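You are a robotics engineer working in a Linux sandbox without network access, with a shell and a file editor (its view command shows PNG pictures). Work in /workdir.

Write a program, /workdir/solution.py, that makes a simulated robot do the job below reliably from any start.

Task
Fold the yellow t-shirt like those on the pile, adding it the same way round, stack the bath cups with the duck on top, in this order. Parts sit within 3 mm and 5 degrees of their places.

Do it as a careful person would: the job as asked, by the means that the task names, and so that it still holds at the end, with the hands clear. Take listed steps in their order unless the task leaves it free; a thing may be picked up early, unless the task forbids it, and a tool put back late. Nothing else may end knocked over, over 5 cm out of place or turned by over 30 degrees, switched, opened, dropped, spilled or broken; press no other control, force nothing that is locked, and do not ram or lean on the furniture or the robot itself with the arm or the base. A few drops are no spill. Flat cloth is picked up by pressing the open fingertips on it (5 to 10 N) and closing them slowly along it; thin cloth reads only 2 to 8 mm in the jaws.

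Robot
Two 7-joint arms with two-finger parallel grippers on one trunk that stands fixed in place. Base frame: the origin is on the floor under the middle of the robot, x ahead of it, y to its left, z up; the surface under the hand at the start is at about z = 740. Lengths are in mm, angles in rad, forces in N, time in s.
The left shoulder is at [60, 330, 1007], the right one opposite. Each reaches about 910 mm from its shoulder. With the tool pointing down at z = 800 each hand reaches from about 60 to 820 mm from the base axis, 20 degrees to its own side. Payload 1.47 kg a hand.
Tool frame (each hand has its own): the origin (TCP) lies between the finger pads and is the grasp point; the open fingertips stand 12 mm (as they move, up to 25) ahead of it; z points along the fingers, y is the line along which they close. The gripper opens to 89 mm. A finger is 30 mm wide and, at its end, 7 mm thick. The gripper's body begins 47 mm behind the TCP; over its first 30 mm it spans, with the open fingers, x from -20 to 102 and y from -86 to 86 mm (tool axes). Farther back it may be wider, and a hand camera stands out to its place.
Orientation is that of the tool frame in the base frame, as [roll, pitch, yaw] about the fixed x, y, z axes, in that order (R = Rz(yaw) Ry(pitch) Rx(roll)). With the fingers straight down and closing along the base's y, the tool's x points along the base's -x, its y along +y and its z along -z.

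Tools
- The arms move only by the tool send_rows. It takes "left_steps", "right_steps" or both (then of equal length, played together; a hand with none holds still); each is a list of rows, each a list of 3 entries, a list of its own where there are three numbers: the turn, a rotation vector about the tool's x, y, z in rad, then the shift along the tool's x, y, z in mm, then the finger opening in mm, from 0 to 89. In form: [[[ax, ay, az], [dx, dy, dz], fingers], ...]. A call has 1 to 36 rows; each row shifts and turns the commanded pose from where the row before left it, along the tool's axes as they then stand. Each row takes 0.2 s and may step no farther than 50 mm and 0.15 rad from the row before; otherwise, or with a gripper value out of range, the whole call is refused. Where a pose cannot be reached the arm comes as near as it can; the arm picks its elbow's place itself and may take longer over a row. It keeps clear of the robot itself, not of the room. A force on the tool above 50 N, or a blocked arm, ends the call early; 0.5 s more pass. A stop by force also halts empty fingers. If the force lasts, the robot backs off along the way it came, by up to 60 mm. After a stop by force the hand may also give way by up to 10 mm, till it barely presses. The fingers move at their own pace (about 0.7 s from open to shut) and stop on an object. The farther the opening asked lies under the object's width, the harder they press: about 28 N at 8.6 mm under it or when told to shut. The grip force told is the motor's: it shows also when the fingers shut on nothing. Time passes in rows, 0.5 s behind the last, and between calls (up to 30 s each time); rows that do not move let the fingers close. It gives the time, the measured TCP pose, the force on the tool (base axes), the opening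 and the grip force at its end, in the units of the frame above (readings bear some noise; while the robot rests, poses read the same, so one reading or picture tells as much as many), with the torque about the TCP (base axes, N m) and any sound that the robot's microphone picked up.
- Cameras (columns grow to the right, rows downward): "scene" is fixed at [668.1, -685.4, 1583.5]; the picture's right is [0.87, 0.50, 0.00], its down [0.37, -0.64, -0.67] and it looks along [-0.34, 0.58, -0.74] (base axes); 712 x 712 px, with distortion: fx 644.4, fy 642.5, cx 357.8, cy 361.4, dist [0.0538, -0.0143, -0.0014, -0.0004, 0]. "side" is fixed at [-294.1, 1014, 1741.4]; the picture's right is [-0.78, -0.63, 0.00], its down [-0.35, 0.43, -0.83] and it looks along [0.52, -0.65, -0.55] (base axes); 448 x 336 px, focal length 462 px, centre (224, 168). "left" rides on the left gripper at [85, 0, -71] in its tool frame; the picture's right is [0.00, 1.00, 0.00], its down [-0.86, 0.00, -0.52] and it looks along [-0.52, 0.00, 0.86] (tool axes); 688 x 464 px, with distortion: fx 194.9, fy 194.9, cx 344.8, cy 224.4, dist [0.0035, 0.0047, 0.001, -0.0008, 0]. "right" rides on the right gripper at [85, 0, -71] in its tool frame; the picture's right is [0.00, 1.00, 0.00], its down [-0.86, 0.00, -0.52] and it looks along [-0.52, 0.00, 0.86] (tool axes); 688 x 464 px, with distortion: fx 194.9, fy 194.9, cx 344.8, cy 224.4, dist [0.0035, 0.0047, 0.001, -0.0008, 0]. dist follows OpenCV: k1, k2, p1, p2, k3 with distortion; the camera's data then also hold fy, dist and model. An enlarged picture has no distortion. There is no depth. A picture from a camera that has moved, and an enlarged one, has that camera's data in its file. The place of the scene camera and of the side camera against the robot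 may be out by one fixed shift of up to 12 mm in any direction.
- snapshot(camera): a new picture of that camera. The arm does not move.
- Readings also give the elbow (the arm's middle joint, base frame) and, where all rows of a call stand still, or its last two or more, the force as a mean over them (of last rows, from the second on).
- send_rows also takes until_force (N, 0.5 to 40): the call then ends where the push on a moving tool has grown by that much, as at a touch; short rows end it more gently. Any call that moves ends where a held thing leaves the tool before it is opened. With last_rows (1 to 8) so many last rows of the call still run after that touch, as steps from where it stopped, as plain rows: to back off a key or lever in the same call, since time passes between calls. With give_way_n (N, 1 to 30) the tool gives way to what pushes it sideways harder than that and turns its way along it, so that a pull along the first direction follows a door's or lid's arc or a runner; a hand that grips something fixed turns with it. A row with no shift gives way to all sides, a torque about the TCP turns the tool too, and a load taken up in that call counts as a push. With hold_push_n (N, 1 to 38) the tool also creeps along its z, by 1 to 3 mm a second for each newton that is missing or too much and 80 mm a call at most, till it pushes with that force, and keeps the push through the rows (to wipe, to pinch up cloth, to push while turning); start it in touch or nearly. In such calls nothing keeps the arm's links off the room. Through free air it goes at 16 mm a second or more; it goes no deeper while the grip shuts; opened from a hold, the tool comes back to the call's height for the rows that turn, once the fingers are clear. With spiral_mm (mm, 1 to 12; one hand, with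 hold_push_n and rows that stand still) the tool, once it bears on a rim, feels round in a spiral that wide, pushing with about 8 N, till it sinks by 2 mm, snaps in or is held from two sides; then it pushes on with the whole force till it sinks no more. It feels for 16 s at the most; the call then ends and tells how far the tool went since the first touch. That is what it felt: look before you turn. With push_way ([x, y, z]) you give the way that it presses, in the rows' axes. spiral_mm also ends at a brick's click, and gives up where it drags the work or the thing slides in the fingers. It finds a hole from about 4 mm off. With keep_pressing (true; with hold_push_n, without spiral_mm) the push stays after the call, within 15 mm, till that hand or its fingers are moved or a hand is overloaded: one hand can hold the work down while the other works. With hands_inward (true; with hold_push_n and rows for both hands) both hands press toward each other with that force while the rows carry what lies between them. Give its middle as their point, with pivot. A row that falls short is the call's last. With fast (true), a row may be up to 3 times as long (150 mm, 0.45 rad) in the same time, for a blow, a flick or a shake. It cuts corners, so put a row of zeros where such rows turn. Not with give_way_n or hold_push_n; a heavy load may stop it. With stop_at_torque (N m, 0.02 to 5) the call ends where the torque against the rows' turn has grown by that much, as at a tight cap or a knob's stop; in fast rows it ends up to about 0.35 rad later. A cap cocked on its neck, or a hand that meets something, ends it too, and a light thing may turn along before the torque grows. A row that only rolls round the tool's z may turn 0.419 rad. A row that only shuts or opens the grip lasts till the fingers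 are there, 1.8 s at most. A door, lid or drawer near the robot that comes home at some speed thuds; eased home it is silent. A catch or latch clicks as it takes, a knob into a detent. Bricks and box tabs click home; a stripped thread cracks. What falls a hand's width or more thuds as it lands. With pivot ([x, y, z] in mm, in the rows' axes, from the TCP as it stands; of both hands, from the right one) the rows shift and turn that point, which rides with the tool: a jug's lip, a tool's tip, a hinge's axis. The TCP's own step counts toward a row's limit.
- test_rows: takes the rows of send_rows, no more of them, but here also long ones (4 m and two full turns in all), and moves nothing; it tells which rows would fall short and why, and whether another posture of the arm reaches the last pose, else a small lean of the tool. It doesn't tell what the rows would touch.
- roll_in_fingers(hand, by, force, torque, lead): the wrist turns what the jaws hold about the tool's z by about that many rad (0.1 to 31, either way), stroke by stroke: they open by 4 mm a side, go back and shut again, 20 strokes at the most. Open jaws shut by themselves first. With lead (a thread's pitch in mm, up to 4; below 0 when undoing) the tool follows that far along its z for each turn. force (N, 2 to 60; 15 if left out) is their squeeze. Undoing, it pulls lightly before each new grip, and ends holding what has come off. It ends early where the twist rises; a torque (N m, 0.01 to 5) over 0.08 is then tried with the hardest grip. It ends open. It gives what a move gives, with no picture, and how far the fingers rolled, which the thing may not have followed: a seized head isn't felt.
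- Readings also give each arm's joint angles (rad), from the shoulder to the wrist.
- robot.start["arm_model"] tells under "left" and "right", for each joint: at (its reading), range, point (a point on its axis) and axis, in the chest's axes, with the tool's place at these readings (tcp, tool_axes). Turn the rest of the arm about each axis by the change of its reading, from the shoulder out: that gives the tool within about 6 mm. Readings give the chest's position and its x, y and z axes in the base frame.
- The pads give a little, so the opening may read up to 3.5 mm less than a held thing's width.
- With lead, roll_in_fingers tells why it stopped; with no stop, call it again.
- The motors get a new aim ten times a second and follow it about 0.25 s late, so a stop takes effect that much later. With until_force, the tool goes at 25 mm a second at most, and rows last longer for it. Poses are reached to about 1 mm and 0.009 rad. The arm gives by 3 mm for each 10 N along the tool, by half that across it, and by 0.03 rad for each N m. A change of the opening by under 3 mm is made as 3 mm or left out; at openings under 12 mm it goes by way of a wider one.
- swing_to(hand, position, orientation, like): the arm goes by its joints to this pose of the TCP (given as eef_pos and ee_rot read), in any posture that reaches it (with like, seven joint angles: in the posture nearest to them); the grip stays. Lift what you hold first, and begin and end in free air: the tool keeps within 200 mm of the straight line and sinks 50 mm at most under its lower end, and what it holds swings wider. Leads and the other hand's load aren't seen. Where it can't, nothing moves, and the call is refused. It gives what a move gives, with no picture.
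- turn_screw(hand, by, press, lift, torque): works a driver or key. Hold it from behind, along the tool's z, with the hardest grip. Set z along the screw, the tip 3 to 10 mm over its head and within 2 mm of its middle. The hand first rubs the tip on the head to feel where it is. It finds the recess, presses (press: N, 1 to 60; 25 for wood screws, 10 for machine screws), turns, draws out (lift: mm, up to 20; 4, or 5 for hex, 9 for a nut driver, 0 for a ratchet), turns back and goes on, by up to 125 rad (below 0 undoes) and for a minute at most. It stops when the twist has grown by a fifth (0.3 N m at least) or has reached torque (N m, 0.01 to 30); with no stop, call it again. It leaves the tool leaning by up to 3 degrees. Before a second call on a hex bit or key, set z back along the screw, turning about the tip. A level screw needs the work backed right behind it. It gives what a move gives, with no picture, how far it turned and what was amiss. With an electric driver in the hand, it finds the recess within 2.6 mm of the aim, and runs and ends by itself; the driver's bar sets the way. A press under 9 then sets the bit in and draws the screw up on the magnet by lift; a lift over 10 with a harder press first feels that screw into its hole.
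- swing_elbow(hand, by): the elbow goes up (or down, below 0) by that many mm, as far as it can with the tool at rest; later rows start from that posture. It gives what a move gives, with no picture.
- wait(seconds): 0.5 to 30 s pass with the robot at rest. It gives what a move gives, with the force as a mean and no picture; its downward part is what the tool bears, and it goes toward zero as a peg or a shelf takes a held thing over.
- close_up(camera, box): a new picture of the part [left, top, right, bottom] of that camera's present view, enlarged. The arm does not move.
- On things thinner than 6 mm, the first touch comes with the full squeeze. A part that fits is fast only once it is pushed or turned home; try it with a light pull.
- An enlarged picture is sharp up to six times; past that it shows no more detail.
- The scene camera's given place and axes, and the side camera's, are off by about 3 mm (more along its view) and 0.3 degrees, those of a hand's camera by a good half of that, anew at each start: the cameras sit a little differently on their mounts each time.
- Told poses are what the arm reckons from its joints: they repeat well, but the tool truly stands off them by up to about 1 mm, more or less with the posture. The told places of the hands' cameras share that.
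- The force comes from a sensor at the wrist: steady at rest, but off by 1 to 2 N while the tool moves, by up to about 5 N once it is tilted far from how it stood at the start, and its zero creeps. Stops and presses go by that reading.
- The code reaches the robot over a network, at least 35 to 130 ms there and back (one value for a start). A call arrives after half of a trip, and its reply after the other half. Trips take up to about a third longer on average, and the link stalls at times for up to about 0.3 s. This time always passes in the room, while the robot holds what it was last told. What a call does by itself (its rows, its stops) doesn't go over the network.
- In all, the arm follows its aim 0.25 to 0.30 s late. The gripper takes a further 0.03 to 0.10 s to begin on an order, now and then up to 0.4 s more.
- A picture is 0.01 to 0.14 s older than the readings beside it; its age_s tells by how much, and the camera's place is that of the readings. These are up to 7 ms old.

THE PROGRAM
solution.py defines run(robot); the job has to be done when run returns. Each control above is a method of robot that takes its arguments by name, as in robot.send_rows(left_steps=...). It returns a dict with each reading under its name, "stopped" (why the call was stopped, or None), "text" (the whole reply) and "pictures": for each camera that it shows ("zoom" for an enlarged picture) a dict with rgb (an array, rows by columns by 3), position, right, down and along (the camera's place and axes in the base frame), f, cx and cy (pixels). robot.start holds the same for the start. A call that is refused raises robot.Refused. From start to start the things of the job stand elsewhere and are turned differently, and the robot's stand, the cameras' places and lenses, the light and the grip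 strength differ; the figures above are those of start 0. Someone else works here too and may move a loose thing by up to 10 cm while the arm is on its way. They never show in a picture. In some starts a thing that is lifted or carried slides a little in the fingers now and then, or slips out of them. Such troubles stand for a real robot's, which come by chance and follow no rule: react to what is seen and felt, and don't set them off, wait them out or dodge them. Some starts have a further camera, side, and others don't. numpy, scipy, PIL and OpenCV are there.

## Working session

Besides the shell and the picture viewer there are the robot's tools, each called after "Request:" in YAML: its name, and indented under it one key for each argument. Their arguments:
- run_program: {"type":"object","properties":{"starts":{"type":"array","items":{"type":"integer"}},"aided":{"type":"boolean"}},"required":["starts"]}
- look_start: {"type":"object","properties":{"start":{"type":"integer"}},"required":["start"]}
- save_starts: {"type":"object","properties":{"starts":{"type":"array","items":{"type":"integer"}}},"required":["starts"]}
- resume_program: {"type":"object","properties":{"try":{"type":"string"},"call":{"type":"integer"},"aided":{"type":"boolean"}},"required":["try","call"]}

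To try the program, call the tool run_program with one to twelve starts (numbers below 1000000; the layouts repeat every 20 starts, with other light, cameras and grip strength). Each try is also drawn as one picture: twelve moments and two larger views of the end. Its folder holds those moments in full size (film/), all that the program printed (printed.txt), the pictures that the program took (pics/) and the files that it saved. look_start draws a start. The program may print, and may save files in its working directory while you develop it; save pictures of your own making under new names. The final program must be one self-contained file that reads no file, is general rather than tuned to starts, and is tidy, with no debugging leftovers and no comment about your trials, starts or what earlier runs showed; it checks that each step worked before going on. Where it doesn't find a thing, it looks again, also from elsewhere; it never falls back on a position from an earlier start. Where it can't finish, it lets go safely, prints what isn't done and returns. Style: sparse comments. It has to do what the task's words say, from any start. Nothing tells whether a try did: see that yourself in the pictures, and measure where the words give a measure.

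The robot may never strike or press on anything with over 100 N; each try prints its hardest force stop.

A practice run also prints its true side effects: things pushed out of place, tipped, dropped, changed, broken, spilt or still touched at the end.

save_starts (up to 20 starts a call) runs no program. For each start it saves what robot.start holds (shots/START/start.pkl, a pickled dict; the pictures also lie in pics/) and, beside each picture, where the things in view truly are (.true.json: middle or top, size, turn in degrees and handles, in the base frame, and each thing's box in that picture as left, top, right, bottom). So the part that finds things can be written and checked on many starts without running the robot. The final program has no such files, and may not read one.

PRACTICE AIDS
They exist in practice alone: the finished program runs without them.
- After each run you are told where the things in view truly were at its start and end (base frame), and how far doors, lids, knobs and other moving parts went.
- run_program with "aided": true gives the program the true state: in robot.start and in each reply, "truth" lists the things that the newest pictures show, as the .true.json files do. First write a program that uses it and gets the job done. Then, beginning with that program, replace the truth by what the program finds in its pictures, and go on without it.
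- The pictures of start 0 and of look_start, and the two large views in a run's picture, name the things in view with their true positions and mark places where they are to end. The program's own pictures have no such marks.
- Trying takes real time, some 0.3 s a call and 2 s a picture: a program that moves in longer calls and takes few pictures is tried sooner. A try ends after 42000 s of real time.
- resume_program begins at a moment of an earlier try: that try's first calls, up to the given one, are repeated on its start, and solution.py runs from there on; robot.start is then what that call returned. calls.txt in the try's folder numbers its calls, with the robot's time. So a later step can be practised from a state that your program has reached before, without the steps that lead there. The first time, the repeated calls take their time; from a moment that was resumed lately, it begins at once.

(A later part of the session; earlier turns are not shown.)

View /workdir/v/a.jpg

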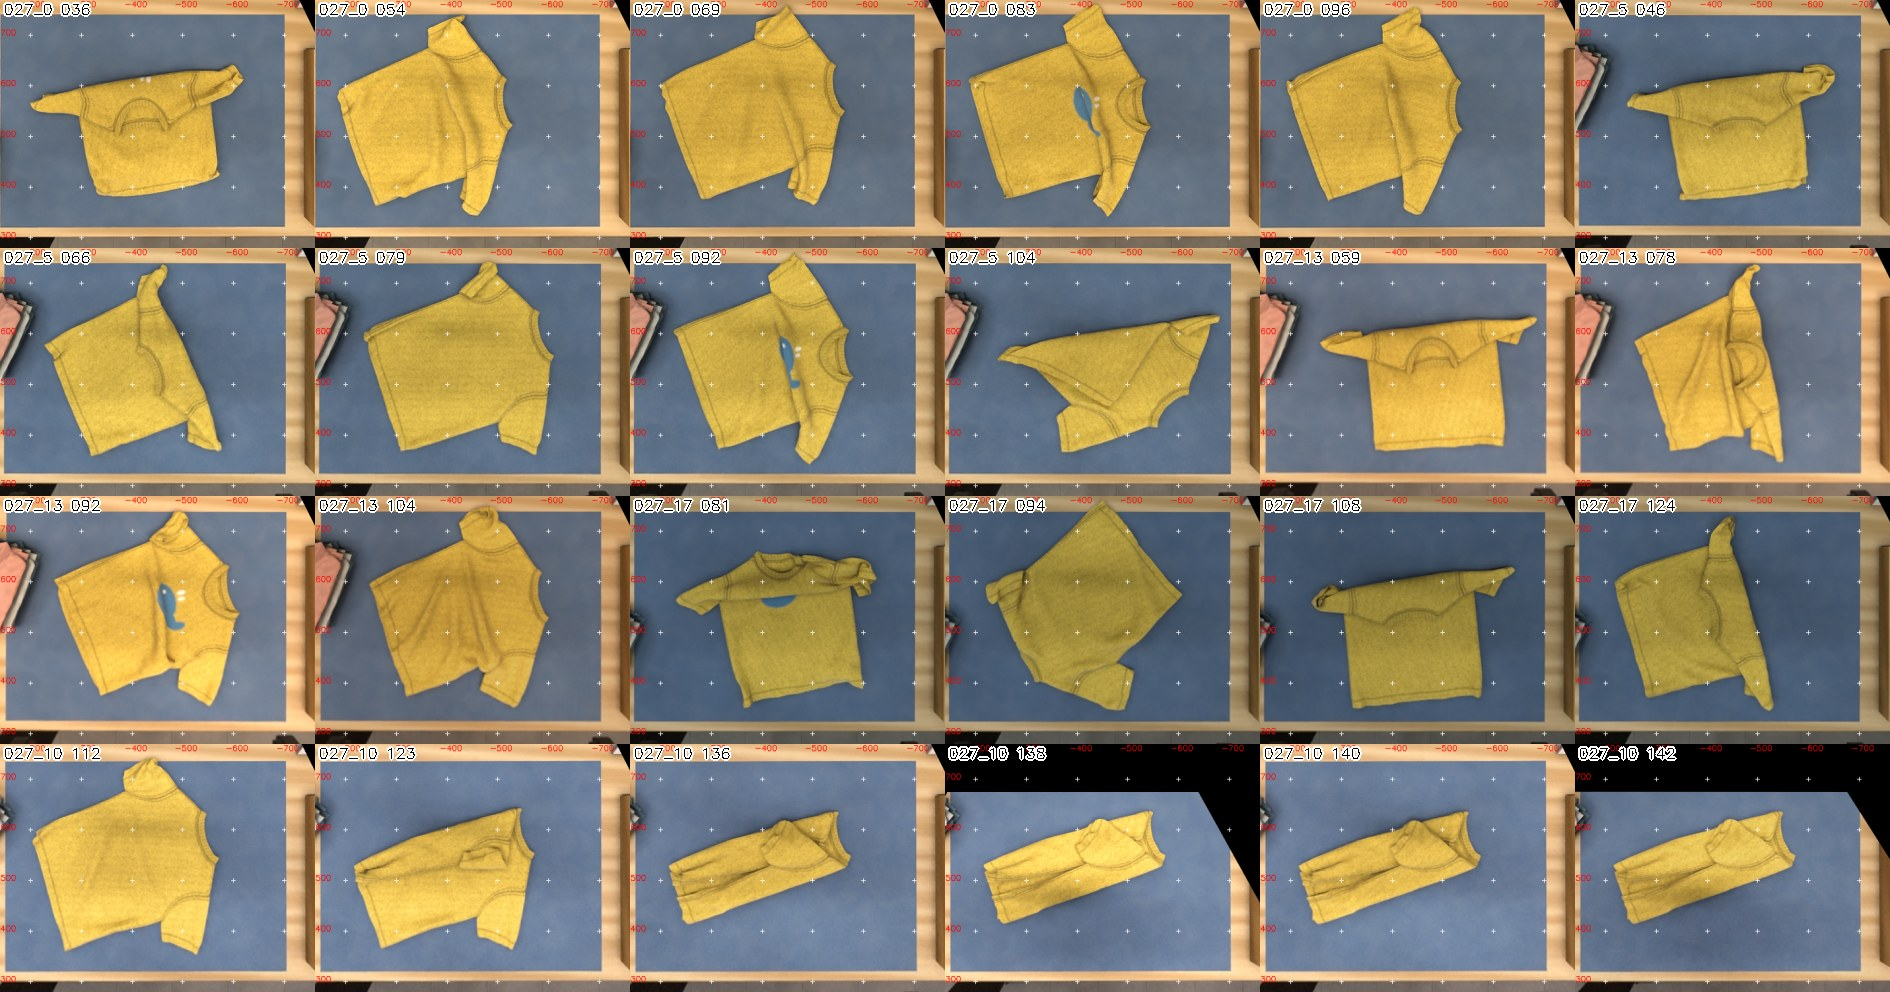

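```bash
cd /workdir && cat src/shirt.py
```

```text
MAT = np.array([525.0, -435.0])
REST = {"left": (360, -60, 950), "right": (570, -435, 1080)}
ASIDE = (380, 210, 980)
SIDE_FOLD = 74.0
RIGHT_POSTURE = [-1.24, 0.76, 1.7, 1.39, -0.78, 1.79, 0.3]
LAID = math.radians(105)


class Spoilt(Trouble):
    """The shirt does not lie as the next fold needs it."""


class Hands:
    """Ways to look at cloth, pinch it and carry it."""

    def __init__(self, arms):
        self.arms = arms
        self.pile = None
        self.postures = {"right": RIGHT_POSTURE}

    def withdraw(self):
        A = self.arms
        up = {h: to(at(A.tip(h), max(A.tip(h)[2], 880))) for h in HANDS}
        A.move(up, {"left": to(REST["left"], comfortable("left", REST["left"]), (0, 0), 40),
                    "right": to(REST["right"], math.pi, (0, 0), 89)})
        for hand in HANDS:
            joints = A.state[hand + "_joint angles"]
            drift = np.subtract(joints, self.postures.setdefault(hand, joints))
            if abs(drift[[0, 2]]).max() > 0.6 or abs(drift[1]) > 0.2:
                trace("drift", hand, drift)
                self.take_posture(hand)

    def take_posture(self, hand):
        """Swings an arm to its place of rest, with its elbow away from the other arm."""
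        yaw = 0 if hand == "right" else outward(hand, REST[hand])
        self.arms.note(self.arms.robot.swing_to(hand=hand, position=(REST[hand] + TIP * UP).tolist(),
                                                orientation=[math.pi, 0, yaw], like=list(self.postures[hand])))

    def survey(self):
        self.withdraw()
        return Cloth(self.arms.look("right", square(MAT, (240, 300), TABLE)))

    def inspect(self, xy, half, z):
        """A picture from straight above a place."""
        self.arms.go("right", to(at(np.add(xy, (-60, 0)), z + 250), math.pi, (0, 0), 89))
        return self.arms.look("right", square(xy, half, z))

    def over_pile(self):
        A = self.arms
        A.move({h: to(at(A.tip(h), max(A.tip(h)[2], 920))) for h in HANDS})
        A.go("left", to(ASIDE, comfortable("left", ASIDE), (0, 0)))
        return self.inspect(self.pile.middle, 190, PILE_TOP)

    def find_pile(self):
        self.take_posture("right")
        self.withdraw()
        for place in (None, (600, -150), (520, -40)):
            try:
                if place:
                    self.arms.move({"left": to(ASIDE), "right": to(at(place, 1120))})
                self.pile = Pile(self.arms.look("right"))
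                self.pile = Pile(self.over_pile())
                return self.arms.go("right", to(REST["right"]))
            except Trouble:
                continue
        raise Trouble("the pile was not found")

    def free_y(self, x0, x1, margin):
        """How far to the left a hand may go between two x, clear of the pile."""
        y = -215.0
        while self.pile.gap(np.array([(x, y) for x in np.linspace(x0, x1, 12)])).min() < margin:
            y -= 5
        return y

    def left_reaches(self, xy):
        return np.linalg.norm(xy - SHOULDER["left"]) < 835 and self.pile.gap(xy) > 40 and xy[0] > 305

    def both_reach(self, left, right):
        span = left - right
        apart = np.linalg.norm(span) > 170 and abs(wrap(bearing(span) - 2.25)) < 2.1
        return apart and self.left_reaches(left) and right[0] > 304 and self.pile.gap(right) > 40

    def aim(self, hand, xy, yaw, gap=30):
        """The pose in which that hand pinches at xy, as near to that yaw as its reach allows."""
        for most in (2.4 if hand == "right" else 1.4, 0.8, 0.6, 0.4, 0.2):
            s = to(at(xy, TABLE + 20), limited(hand, xy, yaw, most), (0, 0), gap)
            if not within_reach(hand, s)[4:6].any():
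                break
            s = within_reach(hand, s, -heading(s[3]))
            if most < 1 and np.linalg.norm(s[4:6]) < 0.6:
                break
        shift = heading(s[3]) * min(9, 30 * np.linalg.norm(s[4:6]))
        return within_reach(hand, s - np.r_[shift, np.zeros(5)], -heading(s[3])) - np.r_[0, 0, 20, np.zeros(4)]

    def pinch(self, aims, force=4.5):
        A = self.arms
        lifted = lambda dz: {h: p + np.r_[0, 0, dz, np.zeros(4)] for h, p in aims.items()}
        A.move(lifted(115), lifted(30))
        if not A.arrived:
            raise Trouble("a hand does not get to the cloth")
        for hand, p in aims.items():
            for _ in range(2):
                A.go(hand, lifted(-8)[hand], until_force=force)
                if A.tip(hand)[2] < p[2] + 14:
                    break
        A.grip(0, *aims)
        self.check_hold(*aims)

    def check_hold(self, *hands):
        if any(self.arms.opening(h) < 0.9 for h in hands):
            raise Trouble("the cloth is not in the fingers")

    def carry(self, *legs, **options):
        A = self.arms
        reply = A.move(*legs, **options)
        self.check_hold(*(h for h in HANDS if h in legs[0]))
        if "until_force" not in options and (reply["stopped"] or not A.arrived):
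            raise Trouble("the cloth could not be carried: %s" % (reply["stopped"] or "out of reach"))

    def let_go(self):
        """Lowers whatever is still held to the mat and opens both hands."""
        A = self.arms
        held = [h for h in HANDS if A.jaws[h] < 1 and A.opening(h) > 0.9]
        if len(held) == 2 and min(A.tip(h)[2] for h in held) > 830:
            A.grip(30, "left")
            held = ["right"]
        if len(held) == 1 and A.tip(held[0])[2] > 830:
            hand, other = held[0], HANDS[held == ["left"]]
            xy, z = (500, -480) if hand == "right" else (450, -330), max(A.tip(hand)[2], 1000)
            A.grip(30, other)
            A.go(other, to(REST["left"] if other == "left" else (560, -640, 1080), lean=(0, 0)))
            A.go(hand, to(at(A.tip(hand), z)), to(at(xy, z), lean=(0, 0)), to(at(xy, 800)))
        if any(A.jaws[h] < 24 for h in HANDS):
            A.grip(30, *HANDS)


class Spreader(Hands):
    """Works a bunched shirt open, from corner to corner, till it lies flat and face down."""

    def __init__(self, arms):
        super().__init__(arms)
        self.random = np.random.default_rng(1)
        self.twist = {}

    def drape(self, xy, across):
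        """Hangs the shirt from one place and draws it out along the mat."""
        self.pinch({"right": self.aim("right", xy, easy_yaw("right", xy, bearing(across) - math.pi / 2), 38)})
        start = np.array([440, min(-255, self.free_y(400, 480, 75))])
        self.carry({"right": to(at(self.arms.tip("right"), 900))}, {"right": to(at(start + (20, -60), 1190), math.pi, (0, 0))},
                   {"right": to(at(start, 1165))}, {"right": to(at(start + (55, -425), 765))})

    def far_end(self):
        A = self.arms
        out = heading(outward("left", (400, -230)))
        A.go("left", to((400, -230, 920), comfortable("left", (400, -230)), 0.5 * out, 40))
        cloth = Cloth(A.look("left", square((470, -370), (170, 190), TABLE)), TABLE + 10)
        held = A.tip("right")[:2]
        end = cloth.extreme(unit(cloth.edge[np.argmax(np.linalg.norm(cloth.edge - held, axis=1))] - held))
        return end + 15 * cloth.inward(end), np.linalg.norm(end - held)

    def funnel(self, xy, across, least):
        """Works from any place on the shirt to two far corners, and lays it down between them."""
        A = self.arms
        for _ in range(3):
            self.drape(xy, across)
            xy, length = self.far_end()
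            trace("far end", xy, length)
            if length > least and self.left_reaches(xy):
                self.pinch({"left": self.aim("left", xy, comfortable("left", xy), 38)})
                return self.lay_out()
            A.grip(30, "right")
            A.move({"left": to(REST["left"], lean=(0, 0)), "right": to(A.tip("right") + 100 * UP)})
            across, least = xy - A.tip("right")[:2], 325
            if length < 150:
                return None

    def taut(self, left, angle, w, zl, zr):
        """A leg with the hands w apart, each turned along with the line between them."""
        right = left - heading(angle) * math.sqrt(w * w - (zr - zl) ** 2)
        return {"left": to(at(left, zl), limited("left", left, angle + self.twist["left"], 0.45), (0, 0)),
                "right": to(at(right, zr), limited("right", right, angle + self.twist["right"], 2.4), (0, 0))}

    def lay_out(self):
        """Hangs the shirt between the hands, then draws it over the table's edge and down on the mat."""
        A = self.arms
        left, right = A.tip("left")[:2], A.tip("right")[:2]
        angle, apart = 1.95 + wrap(bearing(left - right) - 1.95), np.linalg.norm(left - right)
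        self.twist = {h: A.pose(h)[3] - angle for h in HANDS}
        slack = min(310, apart - 8)
        legs = [{h: to(at(A.tip(h), 850)) for h in HANDS}]
        for t in (0.33, 0.67, 1):
            a, width = angle + t * (math.pi / 2 - angle), apart + t * (slack - apart)
            middle = (1 - t) * (left + right) / 2 + t * np.array([395, -240 - slack / 2])
            legs.append(self.taut(middle + heading(a) * width / 2, a, width, 850 + 300 * t, 850 + 300 * t))
        self.carry(*legs)
        self.carry({"right": to((395, -680, 1150))}, until_force=2.5)
        w = 0.965 * np.linalg.norm(A.tip("left") - A.tip("right"))
        trace("stretched", w)
        y = self.free_y(480, 585, 58)
        if w > 300:
            start, end, last = np.array([295, y - 55]), np.array([565, y - 10]), 1.72
            path = [(0, 1030, 1030), (0, 965, 965), (0.45, 820, 820), (1, 755, 755)]
        else:
            start, end, last = np.array([275, y - 70]), np.array([580, y]), LAID + 0.335
            path = [(0, 1100, 1170), (0, 965, 1030), (0.35, 880, 935), (0.8, 778, 800), (1, 751, 750)]
        self.carry(*(self.taut(start + t * (end - start), math.pi / 2 + t * (last - math.pi / 2), w, zl, zr) for t, zl, zr in path))
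        A.grip(26, *HANDS)

    def hang(self, left, right):
        """Where the arms would cross, the right hand first takes its corner out of the way."""
        angle = 2.25 + wrap(bearing(left - right) - 2.25)
        if angle > 2.8:
            self.pinch({"right": self.aim("right", right, angle)})
            radius = min(235, np.linalg.norm(left - right) - 15)
            self.carry(*({"right": to(at(left - radius * heading(a), 815), a)} for a in np.linspace(angle, 2.5, 4)))
            self.pinch({"left": self.aim("left", left, 2.7)})
        else:
            self.pinch({"left": self.aim("left", left, angle + 0.2), "right": self.aim("right", right, angle)})
        self.lay_out()

    def loose_end(self, cloth, shun):
        """A thin part of the outline, away from the given places."""
        cloth = Cloth(self.inspect(cloth.middle, (200, 240), TABLE), TABLE + 10) if cloth.area < 45000 else cloth
        ends = [cloth.extreme(heading(a)) for a in np.arange(0, 2 * math.pi, 0.2)]
        ends = np.array([p for p in ends if p[0] > 304 and self.pile.gap(p) > 40] or [cloth.extreme(heading(0))])
        worth = np.linalg.norm(ends - cloth.middle, axis=1) / 900 - cloth.fullness(ends)
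        worth -= sum(np.linalg.norm(ends - p, axis=1) < 70 for p in shun)
        end = ends[np.argmax(worth + self.random.uniform(0, 0.05, len(ends)))]
        inward = cloth.inward(end)
        return end + 16 * inward, inward

    def by_pattern(self, cloth, lie):
        """The pairs of known corners to hang the shirt from, best first."""
        hems, sleeves = ({s: cloth.corner(lie, name, s) for s in (1, -1)} for name in CORNERS)
        found = []
        for s in (1, -1):
            if hems[s] and sleeves[s] and 190 < np.linalg.norm(hems[s][0] - sleeves[s][0]) < 290:
                face_down = lie.flat and cloth.shows_print == (s == -1)
                cost = hems[s][1] + sleeves[s][1] / 2 + 4 * s - 12 * face_down + self.random.uniform(0, 8)
                found.append((cost, hems[s][0], sleeves[s][0]))
            if sleeves[s] and sleeves[-s]:
                found.append((200 - sleeves[s][0][1] / 10, sleeves[s][0], sleeves[-s][0]))
        return [f[1:] for f in sorted(found, key=lambda f: f[0]) if self.both_reach(*f[1:])]

    def by_outline(self, cloth):
        """The two ends of a shirt laid down between the hands, and the tip that trailed."""
        ends = [cloth.extreme(s * heading(1.72)) for s in (1, -1)]
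        back = -Frame(ends[1], ends[0] - ends[1]).u
        tip = cloth.extreme(back)
        pair = [p + 15 * cloth.inward(p) for p in (ends[0], tip)]
        return ends, [pair] if (tip - ends[0]) @ back > 110 and self.both_reach(*pair) else []

    def is_flat(self, cloth, score, lie, rounds):
        corners = [cloth.corner(lie, name, s) for name in CORNERS for s in (1, -1)]
        if not (lie.flat and all(corners)) or cloth.shows_print or abs(wrap(lie.p[2] - LAID)) > 0.35:
            return False
        trace("flat?", score, [c[1] for c in corners], cloth.area)
        lenience = min(rounds, 6)
        return (score > 0.925 - 0.005 * lenience and cloth.area > 90500 - 900 * lenience and max(c[1] for c in corners) < 20 + 3 * lenience
                and all(self.both_reach(corners[i][0], corners[i + 2][0]) for i in (0, 1)))

    def spread(self):
        """Returns how the shirt lies, once it is flat and face down within reach of both hands."""
        last, failed, missed, relaid = None, [], [], 0
        for _ in range(ROUNDS):
            cloth = self.survey()
            score, lie = cloth.fit()
            if lie and self.is_flat(cloth, score, lie, relaid):
                return lie
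            relaid += bool(lie and lie.flat)
            ends, guessed = self.by_outline(cloth) if last else ([], [])
            pairs = (self.by_pattern(cloth, lie) if lie else []) + (guessed if last == "funnel" or lie else [])
            pairs = [p for p in pairs if sum(np.linalg.norm(np.subtract(p, f)) < 25 for f in failed) < 2]
            trace("spread", score, lie and lie.p, cloth.area, cloth.shows_print, pairs[:1])
            try:
                if pairs:
                    last = "hang"
                    failed += [] if lie and lie.flat else pairs[:1]
                    self.hang(*pairs[0])
                else:
                    least, last = 325 if last else 368, "funnel"
                    xy, across = self.loose_end(cloth, ends + missed[-3:])
                    missed.append(xy)
                    self.funnel(xy, across, least)
                missed = []
            except Trouble as trouble:
                trace("trouble", trouble)
                failed += pairs[:1]
                self.let_go()
        raise Trouble("the shirt could not be spread")


class Folder(Spreader):
    """Folds the sides in and the hem up, and turns the shirt over on to the pile."""

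    def __init__(self, arms):
        super().__init__(arms)
        self.lie = self.box = None

    def flatten(self):
        self.lie = self.spread()

    def fold_side(self, side):
        A = self.arms
        cloth = self.survey()
        score, lie = cloth.polish(self.lie.p, 3 if self.lie.flat else 5)
        corners = [cloth.corner(lie, name, side) for name in CORNERS]
        trace("side", side, score, lie.p, corners)
        if score < 0.87 or not all(corners) or not self.both_reach(corners[0][0], corners[1][0]):
            raise Spoilt("the shirt is not flat")
        F, places = lie.frame, {h: c[0] for h, c in zip(HANDS, corners)}
        self.pinch({h: self.aim(h, xy, lie.p[2], 28) for h, xy in places.items()})
        inward, legs = -side * F.u, [{} for _ in range(6)]
        lines = (82, 96) if lie.flat else np.clip(lie.p[4], SIDE_FOLD - 4, SIDE_FOLD + 6) + np.array([-1, 7])
        for (hand, xy), line in zip(places.items(), lines):
            r = max(15, side * F.local(xy)[0] - line)
            for leg, a in zip(legs, np.linspace(0, math.pi, 7)[1:]):
                z = TABLE + 8 - 5 * math.cos(a) + min(0.7 * r + 10, 70) * math.sin(a)
                leg[hand] = to(at(A.tip(hand)[:2] + r * (1 - math.cos(a)) * inward, z), lean=(0, 0))
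        self.carry(*legs)
        A.grip(16, *HANDS)
        A.move({h: to(A.tip(h) + at(35 * inward, 0)) for h in HANDS}, speed=20)
        A.move({h: to(A.tip(h) + at(10 * inward, 80)) for h in HANDS})
        self.lie = Lie([*lie.p[:3], bearing(F.u), SIDE_FOLD])

    def pair(self, middle, z, angle, gap=KEEP):
        """A leg with the hands side by side across a garment whose v axis has that bearing."""
        u, yaw = heading(angle - math.pi / 2), angle + math.pi / 2
        return {"left": to(at(middle - 61 * u, z), limited("left", middle, yaw, 2.5), 0.42 * u, gap),
                "right": to(at(middle + 61 * u, z), limited("right", middle + 61 * u, yaw, 2.5), -0.2 * u, gap)}

    def measure(self, z, size, slack):
        """The folded shirt on the mat, from straight above."""
        cloth = Cloth(self.inspect(self.survey().middle, (170, 230), TABLE), z)
        box = Box(cloth.edge, self.lie.p[2], 1)
        trace("box", box.middle, math.degrees(box.angle), box.size, cloth.area / box.size.prod(), cloth.shows_print)
        if (abs(box.size - size) > slack).any() or cloth.area < 0.8 * box.size.prod():
            raise Spoilt("a fold has gone wrong")
        return box

    def halve(self):
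        A = self.arms
        box = self.measure(TABLE + 8, (156, 345), (22, 22))
        angle, length = box.angle, box.size[1]
        F = Frame(box.frame(0, -length / 2), box.frame.v)
        drag = 100
        while (np.linalg.norm(F(-61, drag - 15) - SHOULDER["left"]) > 815
               and self.pile.gap(F(np.linspace(-85, 85, 9), np.full(9, drag + 215))).min() > 0):
            drag += 5
        self.pinch(self.pair(F(0, length - 11), TABLE, angle, 30))
        self.carry(*(self.pair(F(0, v), TABLE + z, angle) for v, z in ((length - 9, 50), (length + 10, 110), (267 + drag, 155))))
        cloth = Cloth(A.look("left"), TABLE + 8)
        end = F.local(cloth.edge)
        collar = end[:, 1].min()
        aside = np.mean(np.percentile(end[abs(end[:, 1] - collar - 60) < 20, 0], (5, 95)))
        trace("dragged", drag, collar, aside)
        if abs(collar - drag) > 60 or abs(aside) > 30:
            collar, aside = drag, 0
        self.carry(*(self.pair(F(aside, collar + v), TABLE + z, angle) for v, z in ((171, 150), (111, 130), (40, 100), (-15, 58))))
        A.grip(20, *HANDS)
        A.move(self.pair(F(aside, collar - 15), TABLE + 130, angle))

    def lay_on_pile(self, box, level, shift=(0, 0)):
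        """Lifts the packet by its fold and lays it on the pile from the collar's side."""
        A, P = self.arms, self.pile.frame
        fold = box.size[1] / 2 - 14
        self.pinch(self.pair(box.frame(0, fold), level, box.angle, 46), 5)
        legs = [self.pair(box.frame(0, fold - v), level + z, box.angle) for v, z in ((25, 90), (90, 160), (110, 215))]
        angle = wrap(self.pile.angle - math.pi)
        start, end = box.frame(0, fold - 110), P(shift[0], shift[1] - 105)
        turned = wrap(angle - box.angle)
        legs += [self.pair(start + t * (end - start), 1005, box.angle + t * turned) for t in (0.1, 0.4, 0.7, 1)]
        self.carry(*legs)
        self.carry(*(self.pair(P(shift[0], shift[1] + v), z, angle) for v, z in ((-105, 950), (-45, 927), (25, 870), (60, 816))))
        A.grip(24, *HANDS)
        A.move(self.pair(P(shift[0], shift[1] + 75), 830, angle), self.pair(P(shift[0], shift[1] + 75), 920, angle))

    def transfer(self):
        self.withdraw()
        self.pile = Pile(self.over_pile())
        self.arms.go("right", to(REST["right"]))
        self.lay_on_pile(self.measure(TABLE + 15, (160, 178), (26, 28)), TABLE)

    def on_pile(self):
        middle = self.pile.middle
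        cloth = Cloth(self.over_pile(), PILE_TOP + 10, (middle - 200, middle + 200))
        box = Box(cloth.edge, self.pile.angle, 1.5)
        edges = np.percentile(self.pile.frame.local(cloth.edge), (1.5, 98.5), axis=0) - np.outer((-0.5, 0.5), FOLDED)
        trace("on pile", self.pile.frame.local(box.middle), math.degrees(wrap(box.angle - self.pile.angle)), box.size, edges,
              cloth.area / box.size.prod(), cloth.shows_print)
        return cloth, box, edges

    def smooth(self):
        A = self.arms
        cloth, box, edges = self.on_pile()
        for u, v in ((-25, 58), (25, 58), (25, 12), (-25, 12), (-25, -35), (25, -35)):
            xy = box.frame(u, v)
            yaw = easy_yaw("right", xy, box.angle)
            A.go("right", to(at(xy, PILE_TOP + 65), yaw, (0, 0), 50), to(at(xy, PILE_TOP + 35)))
            A.go("right", to(at(xy, PILE_TOP - 5)), until_force=8)
            A.go("right", to(at(xy, PILE_TOP + 65)))
        self.on_pile()

    def fold(self):
        self.find_pile()
        steps = [self.flatten, lambda: self.fold_side(1), lambda: self.fold_side(-1), self.halve, self.transfer, self.smooth]
        done, misses = STAGE, 0
        while done < len(steps):
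            try:
                steps[done]()
                done += 1
            except Trouble as trouble:
                trace("step", done, trouble)
                self.let_go()
                misses += 1
                if done == 0 or misses > MISSES:
                    raise
                if isinstance(trouble, Spoilt):
                    done = 0
```

```bash
cd /workdir && cat src/base.py src/arms.py src/main.py src/e.py src/dbg.py; cat mk.sh digest.sh
```

```text
import math

import cv2
import numpy as np
from scipy import ndimage
from scipy.spatial.transform import Rotation

HANDS = ("left", "right")
TABLE = 740.0
TIP = 25.0
SHOULDER = {"left": np.array([60.0, 330.0]), "right": np.array([60.0, -330.0])}
UP = np.array([0.0, 0.0, 1.0])


class Trouble(Exception):
    """A step did not work."""


def unit(v):
    v = np.asarray(v, float)
    return v / max(np.linalg.norm(v), 1e-9)


def at(xy, z):
    return np.array([xy[0], xy[1], z], float)


def heading(a):
    return np.array([math.cos(a), math.sin(a)])


def bearing(v):
    return math.atan2(v[1], v[0])


def wrap(a, period=2 * math.pi):
    return (a + period / 2) % period - period / 2


def turn(v):
    return Rotation.from_rotvec(v).as_matrix()


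def rotvec(R):
    return Rotation.from_matrix(R).as_rotvec()


def frame(yaw, lean):
    """Fingers down and turned by yaw, then leaning toward the vector lean by its length."""
    return turn([lean[1], -lean[0], 0]) @ turn(UP * yaw) @ np.diag([-1.0, 1.0, -1.0])


def pose(point, yaw, lean=(0, 0), gap=None):
    """Fingertip point, yaw, lean and opening as one vector; nan keeps the present value."""
    return np.array([*point, yaw, *lean, gap], float)


class View:
    """A picture with its camera."""

    def __init__(self, pic):
        self.rgb = np.asarray(pic["rgb"])
        self.origin = np.array(pic["position"], float)
        self.axes = np.array([unit(pic[k]) for k in ("right", "down", "along")])
        self.K = np.array([[pic["f"], 0, pic["cx"]], [0, pic.get("fy", pic["f"]), pic["cy"]], [0, 0, 1.0]])
        self.dist = np.array(pic.get("dist", np.zeros(5)), float)

    def pixels(self, points):
        c = (np.asarray(points, float) - self.origin) @ self.axes.T
        z = np.maximum(c[..., 2], 1e-3)
        x, y = np.clip(c[..., 0] / z, -3, 3), np.clip(c[..., 1] / z, -3, 3)
        k1, k2, p1, p2, k3 = self.dist
        r2 = x * x + y * y
        g = 1 + r2 * (k1 + r2 * (k2 + r2 * k3))
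        u = x * g + 2 * p1 * x * y + p2 * (r2 + 2 * x * x)
        v = y * g + p1 * (r2 + 2 * y * y) + 2 * p2 * x * y
        return np.stack([self.K[0, 0] * u + self.K[0, 2], self.K[1, 1] * v + self.K[1, 2]], -1)

    def rays(self, pixels):
        n = cv2.undistortPoints(np.asarray(pixels, float).reshape(-1, 1, 2), self.K, self.dist)[:, 0]
        return np.c_[n, np.ones(len(n))] @ self.axes

    def on_level(self, pixels, z):
        d = self.rays(pixels)
        return self.origin + d * ((z - self.origin[2]) / d[:, 2:])

    def sample(self, points, image=None):
        uv = self.pixels(points).astype(np.float32)
        return cv2.remap(self.rgb if image is None else image, uv[..., 0], uv[..., 1], cv2.INTER_LINEAR)


KEEP = np.nan


def to(point=(KEEP,) * 3, yaw=KEEP, lean=(KEEP, KEEP), gap=KEEP):
    return pose(point, yaw, lean, gap)


def outward(hand, xy):
    return bearing(np.asarray(xy[:2]) - SHOULDER[hand])


def comfortable(hand, xy):
    """The yaw at the middle of the wrist's range."""
    return outward(hand, xy) + math.pi


def easy_yaw(hand, xy, yaw, period=math.pi):
    middle = comfortable(hand, xy)
    return middle + wrap(yaw - middle, period)


def limited(hand, xy, yaw, most):
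    """The yaw, kept that near to the middle of the wrist's range."""
    middle = comfortable(hand, xy)
    return middle + np.clip(yaw - middle, -most, most)


def within_reach(hand, s, way=None):
    """The pose, leaning outward just as far as the arm needs to get there."""
    s = s.copy()
    shoulder = at(SHOULDER[hand], 1007)
    for _ in range(130):
        axis = frame(s[3], s[4:6])[:, 2]
        d = s[:3] - 272 * axis - shoulder
        along = d @ axis
        if math.hypot(along, np.linalg.norm(d - along * axis) - 76) < 637:
            break
        s[4:6] += 0.01 * (heading(outward(hand, s)) if way is None else way)
    return s


class Arms:
    """Keeps the latest readings and turns poses into rows."""

    def __init__(self, robot):
        self.robot = robot
        self.state = dict(robot.start)
        self.mounts = {h: self.mount(h) for h in HANDS}
        self.jaws = {h: 0.0 if self.state[h + "_grasp_force"] > 5 else min(89.0, self.opening(h)) for h in HANDS}

    def note(self, reply):
        self.state.update(reply)
        return reply

    def rot(self, hand):
        return Rotation.from_euler("xyz", self.state[hand + "_ee_rot"]).as_matrix()

    def tip(self, hand):
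        return np.array(self.state[hand + "_eef_pos"], float) + TIP * self.rot(hand)[:, 2]

    def force(self, hand):
        return np.array(self.state[hand + "_wrist_force"], float)

    def opening(self, hand):
        return float(self.state[hand + "_opening"])

    def pose(self, hand):
        R = self.rot(hand)
        lean = unit(R[:2, 2]) * math.acos(np.clip(-R[2, 2], -1, 1))
        yaw = bearing(-(turn([-lean[1], lean[0], 0]) @ R)[:, 0])
        wrist = self.state[hand + "_joint angles"][6] * (1 if hand == "left" else -1)
        near = outward(hand, self.tip(hand)) + math.pi + wrist
        return pose(self.tip(hand), near + wrap(yaw - near), lean, self.jaws[hand])

    def rows(self, hand, track):
        p, R = np.array(self.state[hand + "_eef_pos"], float), self.rot(hand)
        rows = []
        for s in track:
            S = frame(s[3], s[4:6])
            q = s[:3] - TIP * S[:, 2]
            rows.append([rotvec(R.T @ S).tolist(), (R.T @ (q - p)).tolist(), float(np.clip(s[6], 0, 89))])
            p, R = q, S
        return rows

    def move(self, *legs, speed=45.0, spin=0.14, **options):
        """Each leg maps hands to poses, and may give its own speed (mm a row) or least number of rows."""
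        hands = [h for h in HANDS if any(h in leg for leg in legs)]
        now = {h: self.pose(h) for h in hands}
        tracks = {h: [] for h in hands}
        for leg in legs:
            goal = {h: within_reach(h, np.where(np.isnan(leg[h]), now[h], leg[h])) if h in leg else now[h] for h in hands}
            step = {h: goal[h] - now[h] for h in hands}
            count = leg.get("rows", 1)
            for d in step.values():
                angle = math.hypot(d[3], np.linalg.norm(d[4:6])) + 0.3 * min(abs(d[3]), np.linalg.norm(d[4:6]))
                far = np.linalg.norm(d[:3]) + TIP * np.linalg.norm(d[4:6])
                count = max(count, math.ceil(far / leg.get("speed", speed)), math.ceil(angle / spin))
            for h in hands:
                tracks[h] += [now[h] + step[h] * (i + 1) / count for i in range(count)]
                now[h] = tracks[h][-1]
        rows = {h + "_steps": self.rows(h, tracks[h]) for h in hands}
        self.jaws.update({h: now[h][6] for h in hands})
        for i in range(0, len(tracks[hands[0]]), 36):
            reply = self.note(self.robot.send_rows(**{k: r[i:i + 36] for k, r in rows.items()}, **options))
            self.arrived = all(np.linalg.norm(self.tip(h) - tracks[h][i:i + 36][-1][:3]) < 8 for h in hands)
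            if reply["stopped"] or not self.arrived:
                break
        return reply

    def go(self, hand, *poses, **options):
        return self.move(*({hand: p} for p in poses), **options)

    def grip(self, gap, *hands, rows=1, **options):
        self.jaws.update({h: gap for h in hands})
        steps = {h + "_steps": [[[0, 0, 0], [0, 0, 0], gap]] * rows for h in hands}
        return self.note(self.robot.send_rows(**steps, **options))

    def wait(self, seconds):
        return self.note(self.robot.wait(seconds=seconds))

    def mount(self, hand):
        view = View(self.state["pictures"].get(hand) or self.robot.snapshot(camera=hand)["pictures"][hand])
        R = self.rot(hand)
        return view, (view.origin - self.tip(hand)) @ R, view.axes @ R

    def look(self, hand, points=None):
        """A picture from a hand's camera, enlarged to the given points."""
        if points is None:
            return View(self.note(self.robot.snapshot(camera=hand))["pictures"][hand])
        view, origin, axes = self.mounts[hand]
        view.origin, view.axes = self.tip(hand) + self.rot(hand) @ origin, axes @ self.rot(hand).T
        px = np.clip(view.pixels(points), 0, np.array(view.rgb.shape[1::-1]) - 1)
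        box = [int(v) for v in (*px.min(0), *px.max(0))]
        if min(box[2] - box[0], box[3] - box[1]) < 24:
            return self.look(hand)
        return View(self.note(self.robot.close_up(camera=hand, box=box))["pictures"]["zoom"])


def square(middle, half, z):
    return np.array([at(np.add(middle, np.multiply(half, (i, j))), z) for i in (-1, 1) for j in (-1, 1)])


def stand_clear(arms):
    arms.move({h: to(at(arms.tip(h), max(arms.tip(h)[2], 1040)), lean=(0, 0)) for h in HANDS})
    arms.move({"left": to((360, 260, 1060)), "right": to(REST["right"])})


def run(robot):
    arms = Arms(robot)
    worker = folder = Folder(arms)
    undone = "the shirt is not folded on the pile and the cups are not stacked"
    try:
        folder.fold()
        arms.go("right", to(REST["right"], math.pi))
        worker, undone = Stacker(arms, folder.pile), "the cups and the duck are not all stacked"
        worker.build()
    except (Trouble, robot.Refused) as trouble:
        print("Not done: %s: %s" % (undone, trouble))
        worker.let_go()
    stand_clear(arms)


ROUNDS, STAGE, MISSES = 9, 0, 1
spy(Hands, "pinch")
spy(Spreader, "lay_out")
_survey = Hands.survey
def survey(self):
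    c = _survey(self)
    tell_shirt(self.arms)
    return c
Hands.survey = survey


import time
np.set_printoptions(precision=1, suppress=True, linewidth=200)
T0 = time.time()


def log(*a):
    with open("log.txt", "a") as f:
        print(*a, file=f)


def tell(A, tag="", hands=HANDS):
    s = A.state
    out = f"[{time.time()-T0:.0f}|{s['t']:.1f}] {tag}"
    for h in hands:
        p = A.pose(h)
        out += f" {h[0].upper()}{p[:3].round().astype(int)} y{p[3]:.2f} l{np.linalg.norm(p[4:6]):.2f} o{A.opening(h):.1f} f{A.force(h)}"
    out += f" e{int(s['right_elbow'][1])}"
    if s.get("stopped"):
        text = str(s["stopped"])
        out += " touch" if "as much as was asked;" in text else " STOP " + text[:260]
    log(out)


def joints(A):
    log("   q", *[np.round(A.state[h + "_joint angles"], 2).tolist() for h in HANDS])


def shirt_truth(A):
    for t in A.state.get("truth", []):
        if t["name"].startswith("yellow"):
            return t


def tell_shirt(A):
    t = shirt_truth(A)
    if t:
        log("   shirt", np.array(t["own_corners"]).astype(int).tolist(), "neck", t["neck"], "open", t["lies_open"], "top", t["top_z"])


def note_all():
    plain = Arms.note
    def note(self, reply):
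        r = plain(self, reply)
        odd = [f"{k}: {v}" for k, v in reply.items() if "short" in k or "sound" in k or "heard" in k]
        if odd:
            log("   !", str(odd)[:300])
        return r
    Arms.note = note
    plain_move = Arms.move
    def move(self, *legs, **o):
        r = plain_move(self, *legs, **o)
        if not self.arrived and not o.get("until_force"):
            tell(self, "NOT ARRIVED")
            joints(self)
            log("     ", [l for l in r["text"].split("\n") if not l.startswith(("left_", "right_", "chest", "t:"))])
        return r
    Arms.move = move


note_all()


def short(x):
    if isinstance(x, dict):
        return {k: short(v) for k, v in x.items()}
    if isinstance(x, (list, tuple)):
        return [short(v) for v in x]
    if isinstance(x, np.ndarray):
        return [short(v) for v in x.tolist()]
    if isinstance(x, (float, np.floating)):
        return round(float(x), 2) if abs(x) < 10 else int(round(x))
    return x


def trace(*a):
    log("  #", *short(a))


def spy(cls, *names):
    for name in names:
        def wrapped(self, *a, _f=getattr(cls, name), _n=name, **k):
            try:
                return _f(self, *a, **k)
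            finally:
                tell(self.arms, _n)
        setattr(cls, name, wrapped)
#!/bin/bash
# mk.sh part... -> solution.py
cd /workdir; : > solution.py
for p in "$@"; do cat src/$p.py >> solution.py; done
python3 -m py_compile solution.py
#!/bin/bash
# digest.sh RUN [width]: the cloth decisions of each try
cd /workdir; for d in runs/$1_*; do echo "== ${d#runs/} $(tail -1 $d/calls.txt | cut -d' ' -f2)s"; grep -E "#|NOT ARR|STOP" $d/log.txt | grep -vE "measure|# survey|grasp|seat|# off" | sed -E 's/  # //; s/, / /g; s/ f\[[^]]*\]//g; s/^spread ([0-9.]+) (None|\[[^]]*\]) ([0-9]+)[0-9]{3} (.)[a-z]+/sp \1 A\3 \4/; s/far end \[[^]]*\]/fe/; s/stretched/w/; s/\[\[\[/[/; s/\]\]\]/]/' | cut -c1-${2:-110} | awk '{ if ($1=="fe"||$1=="w") printf " | %s",$0; else printf "\n%s",$0 } END{print ""}' | tail -n +2; done
```

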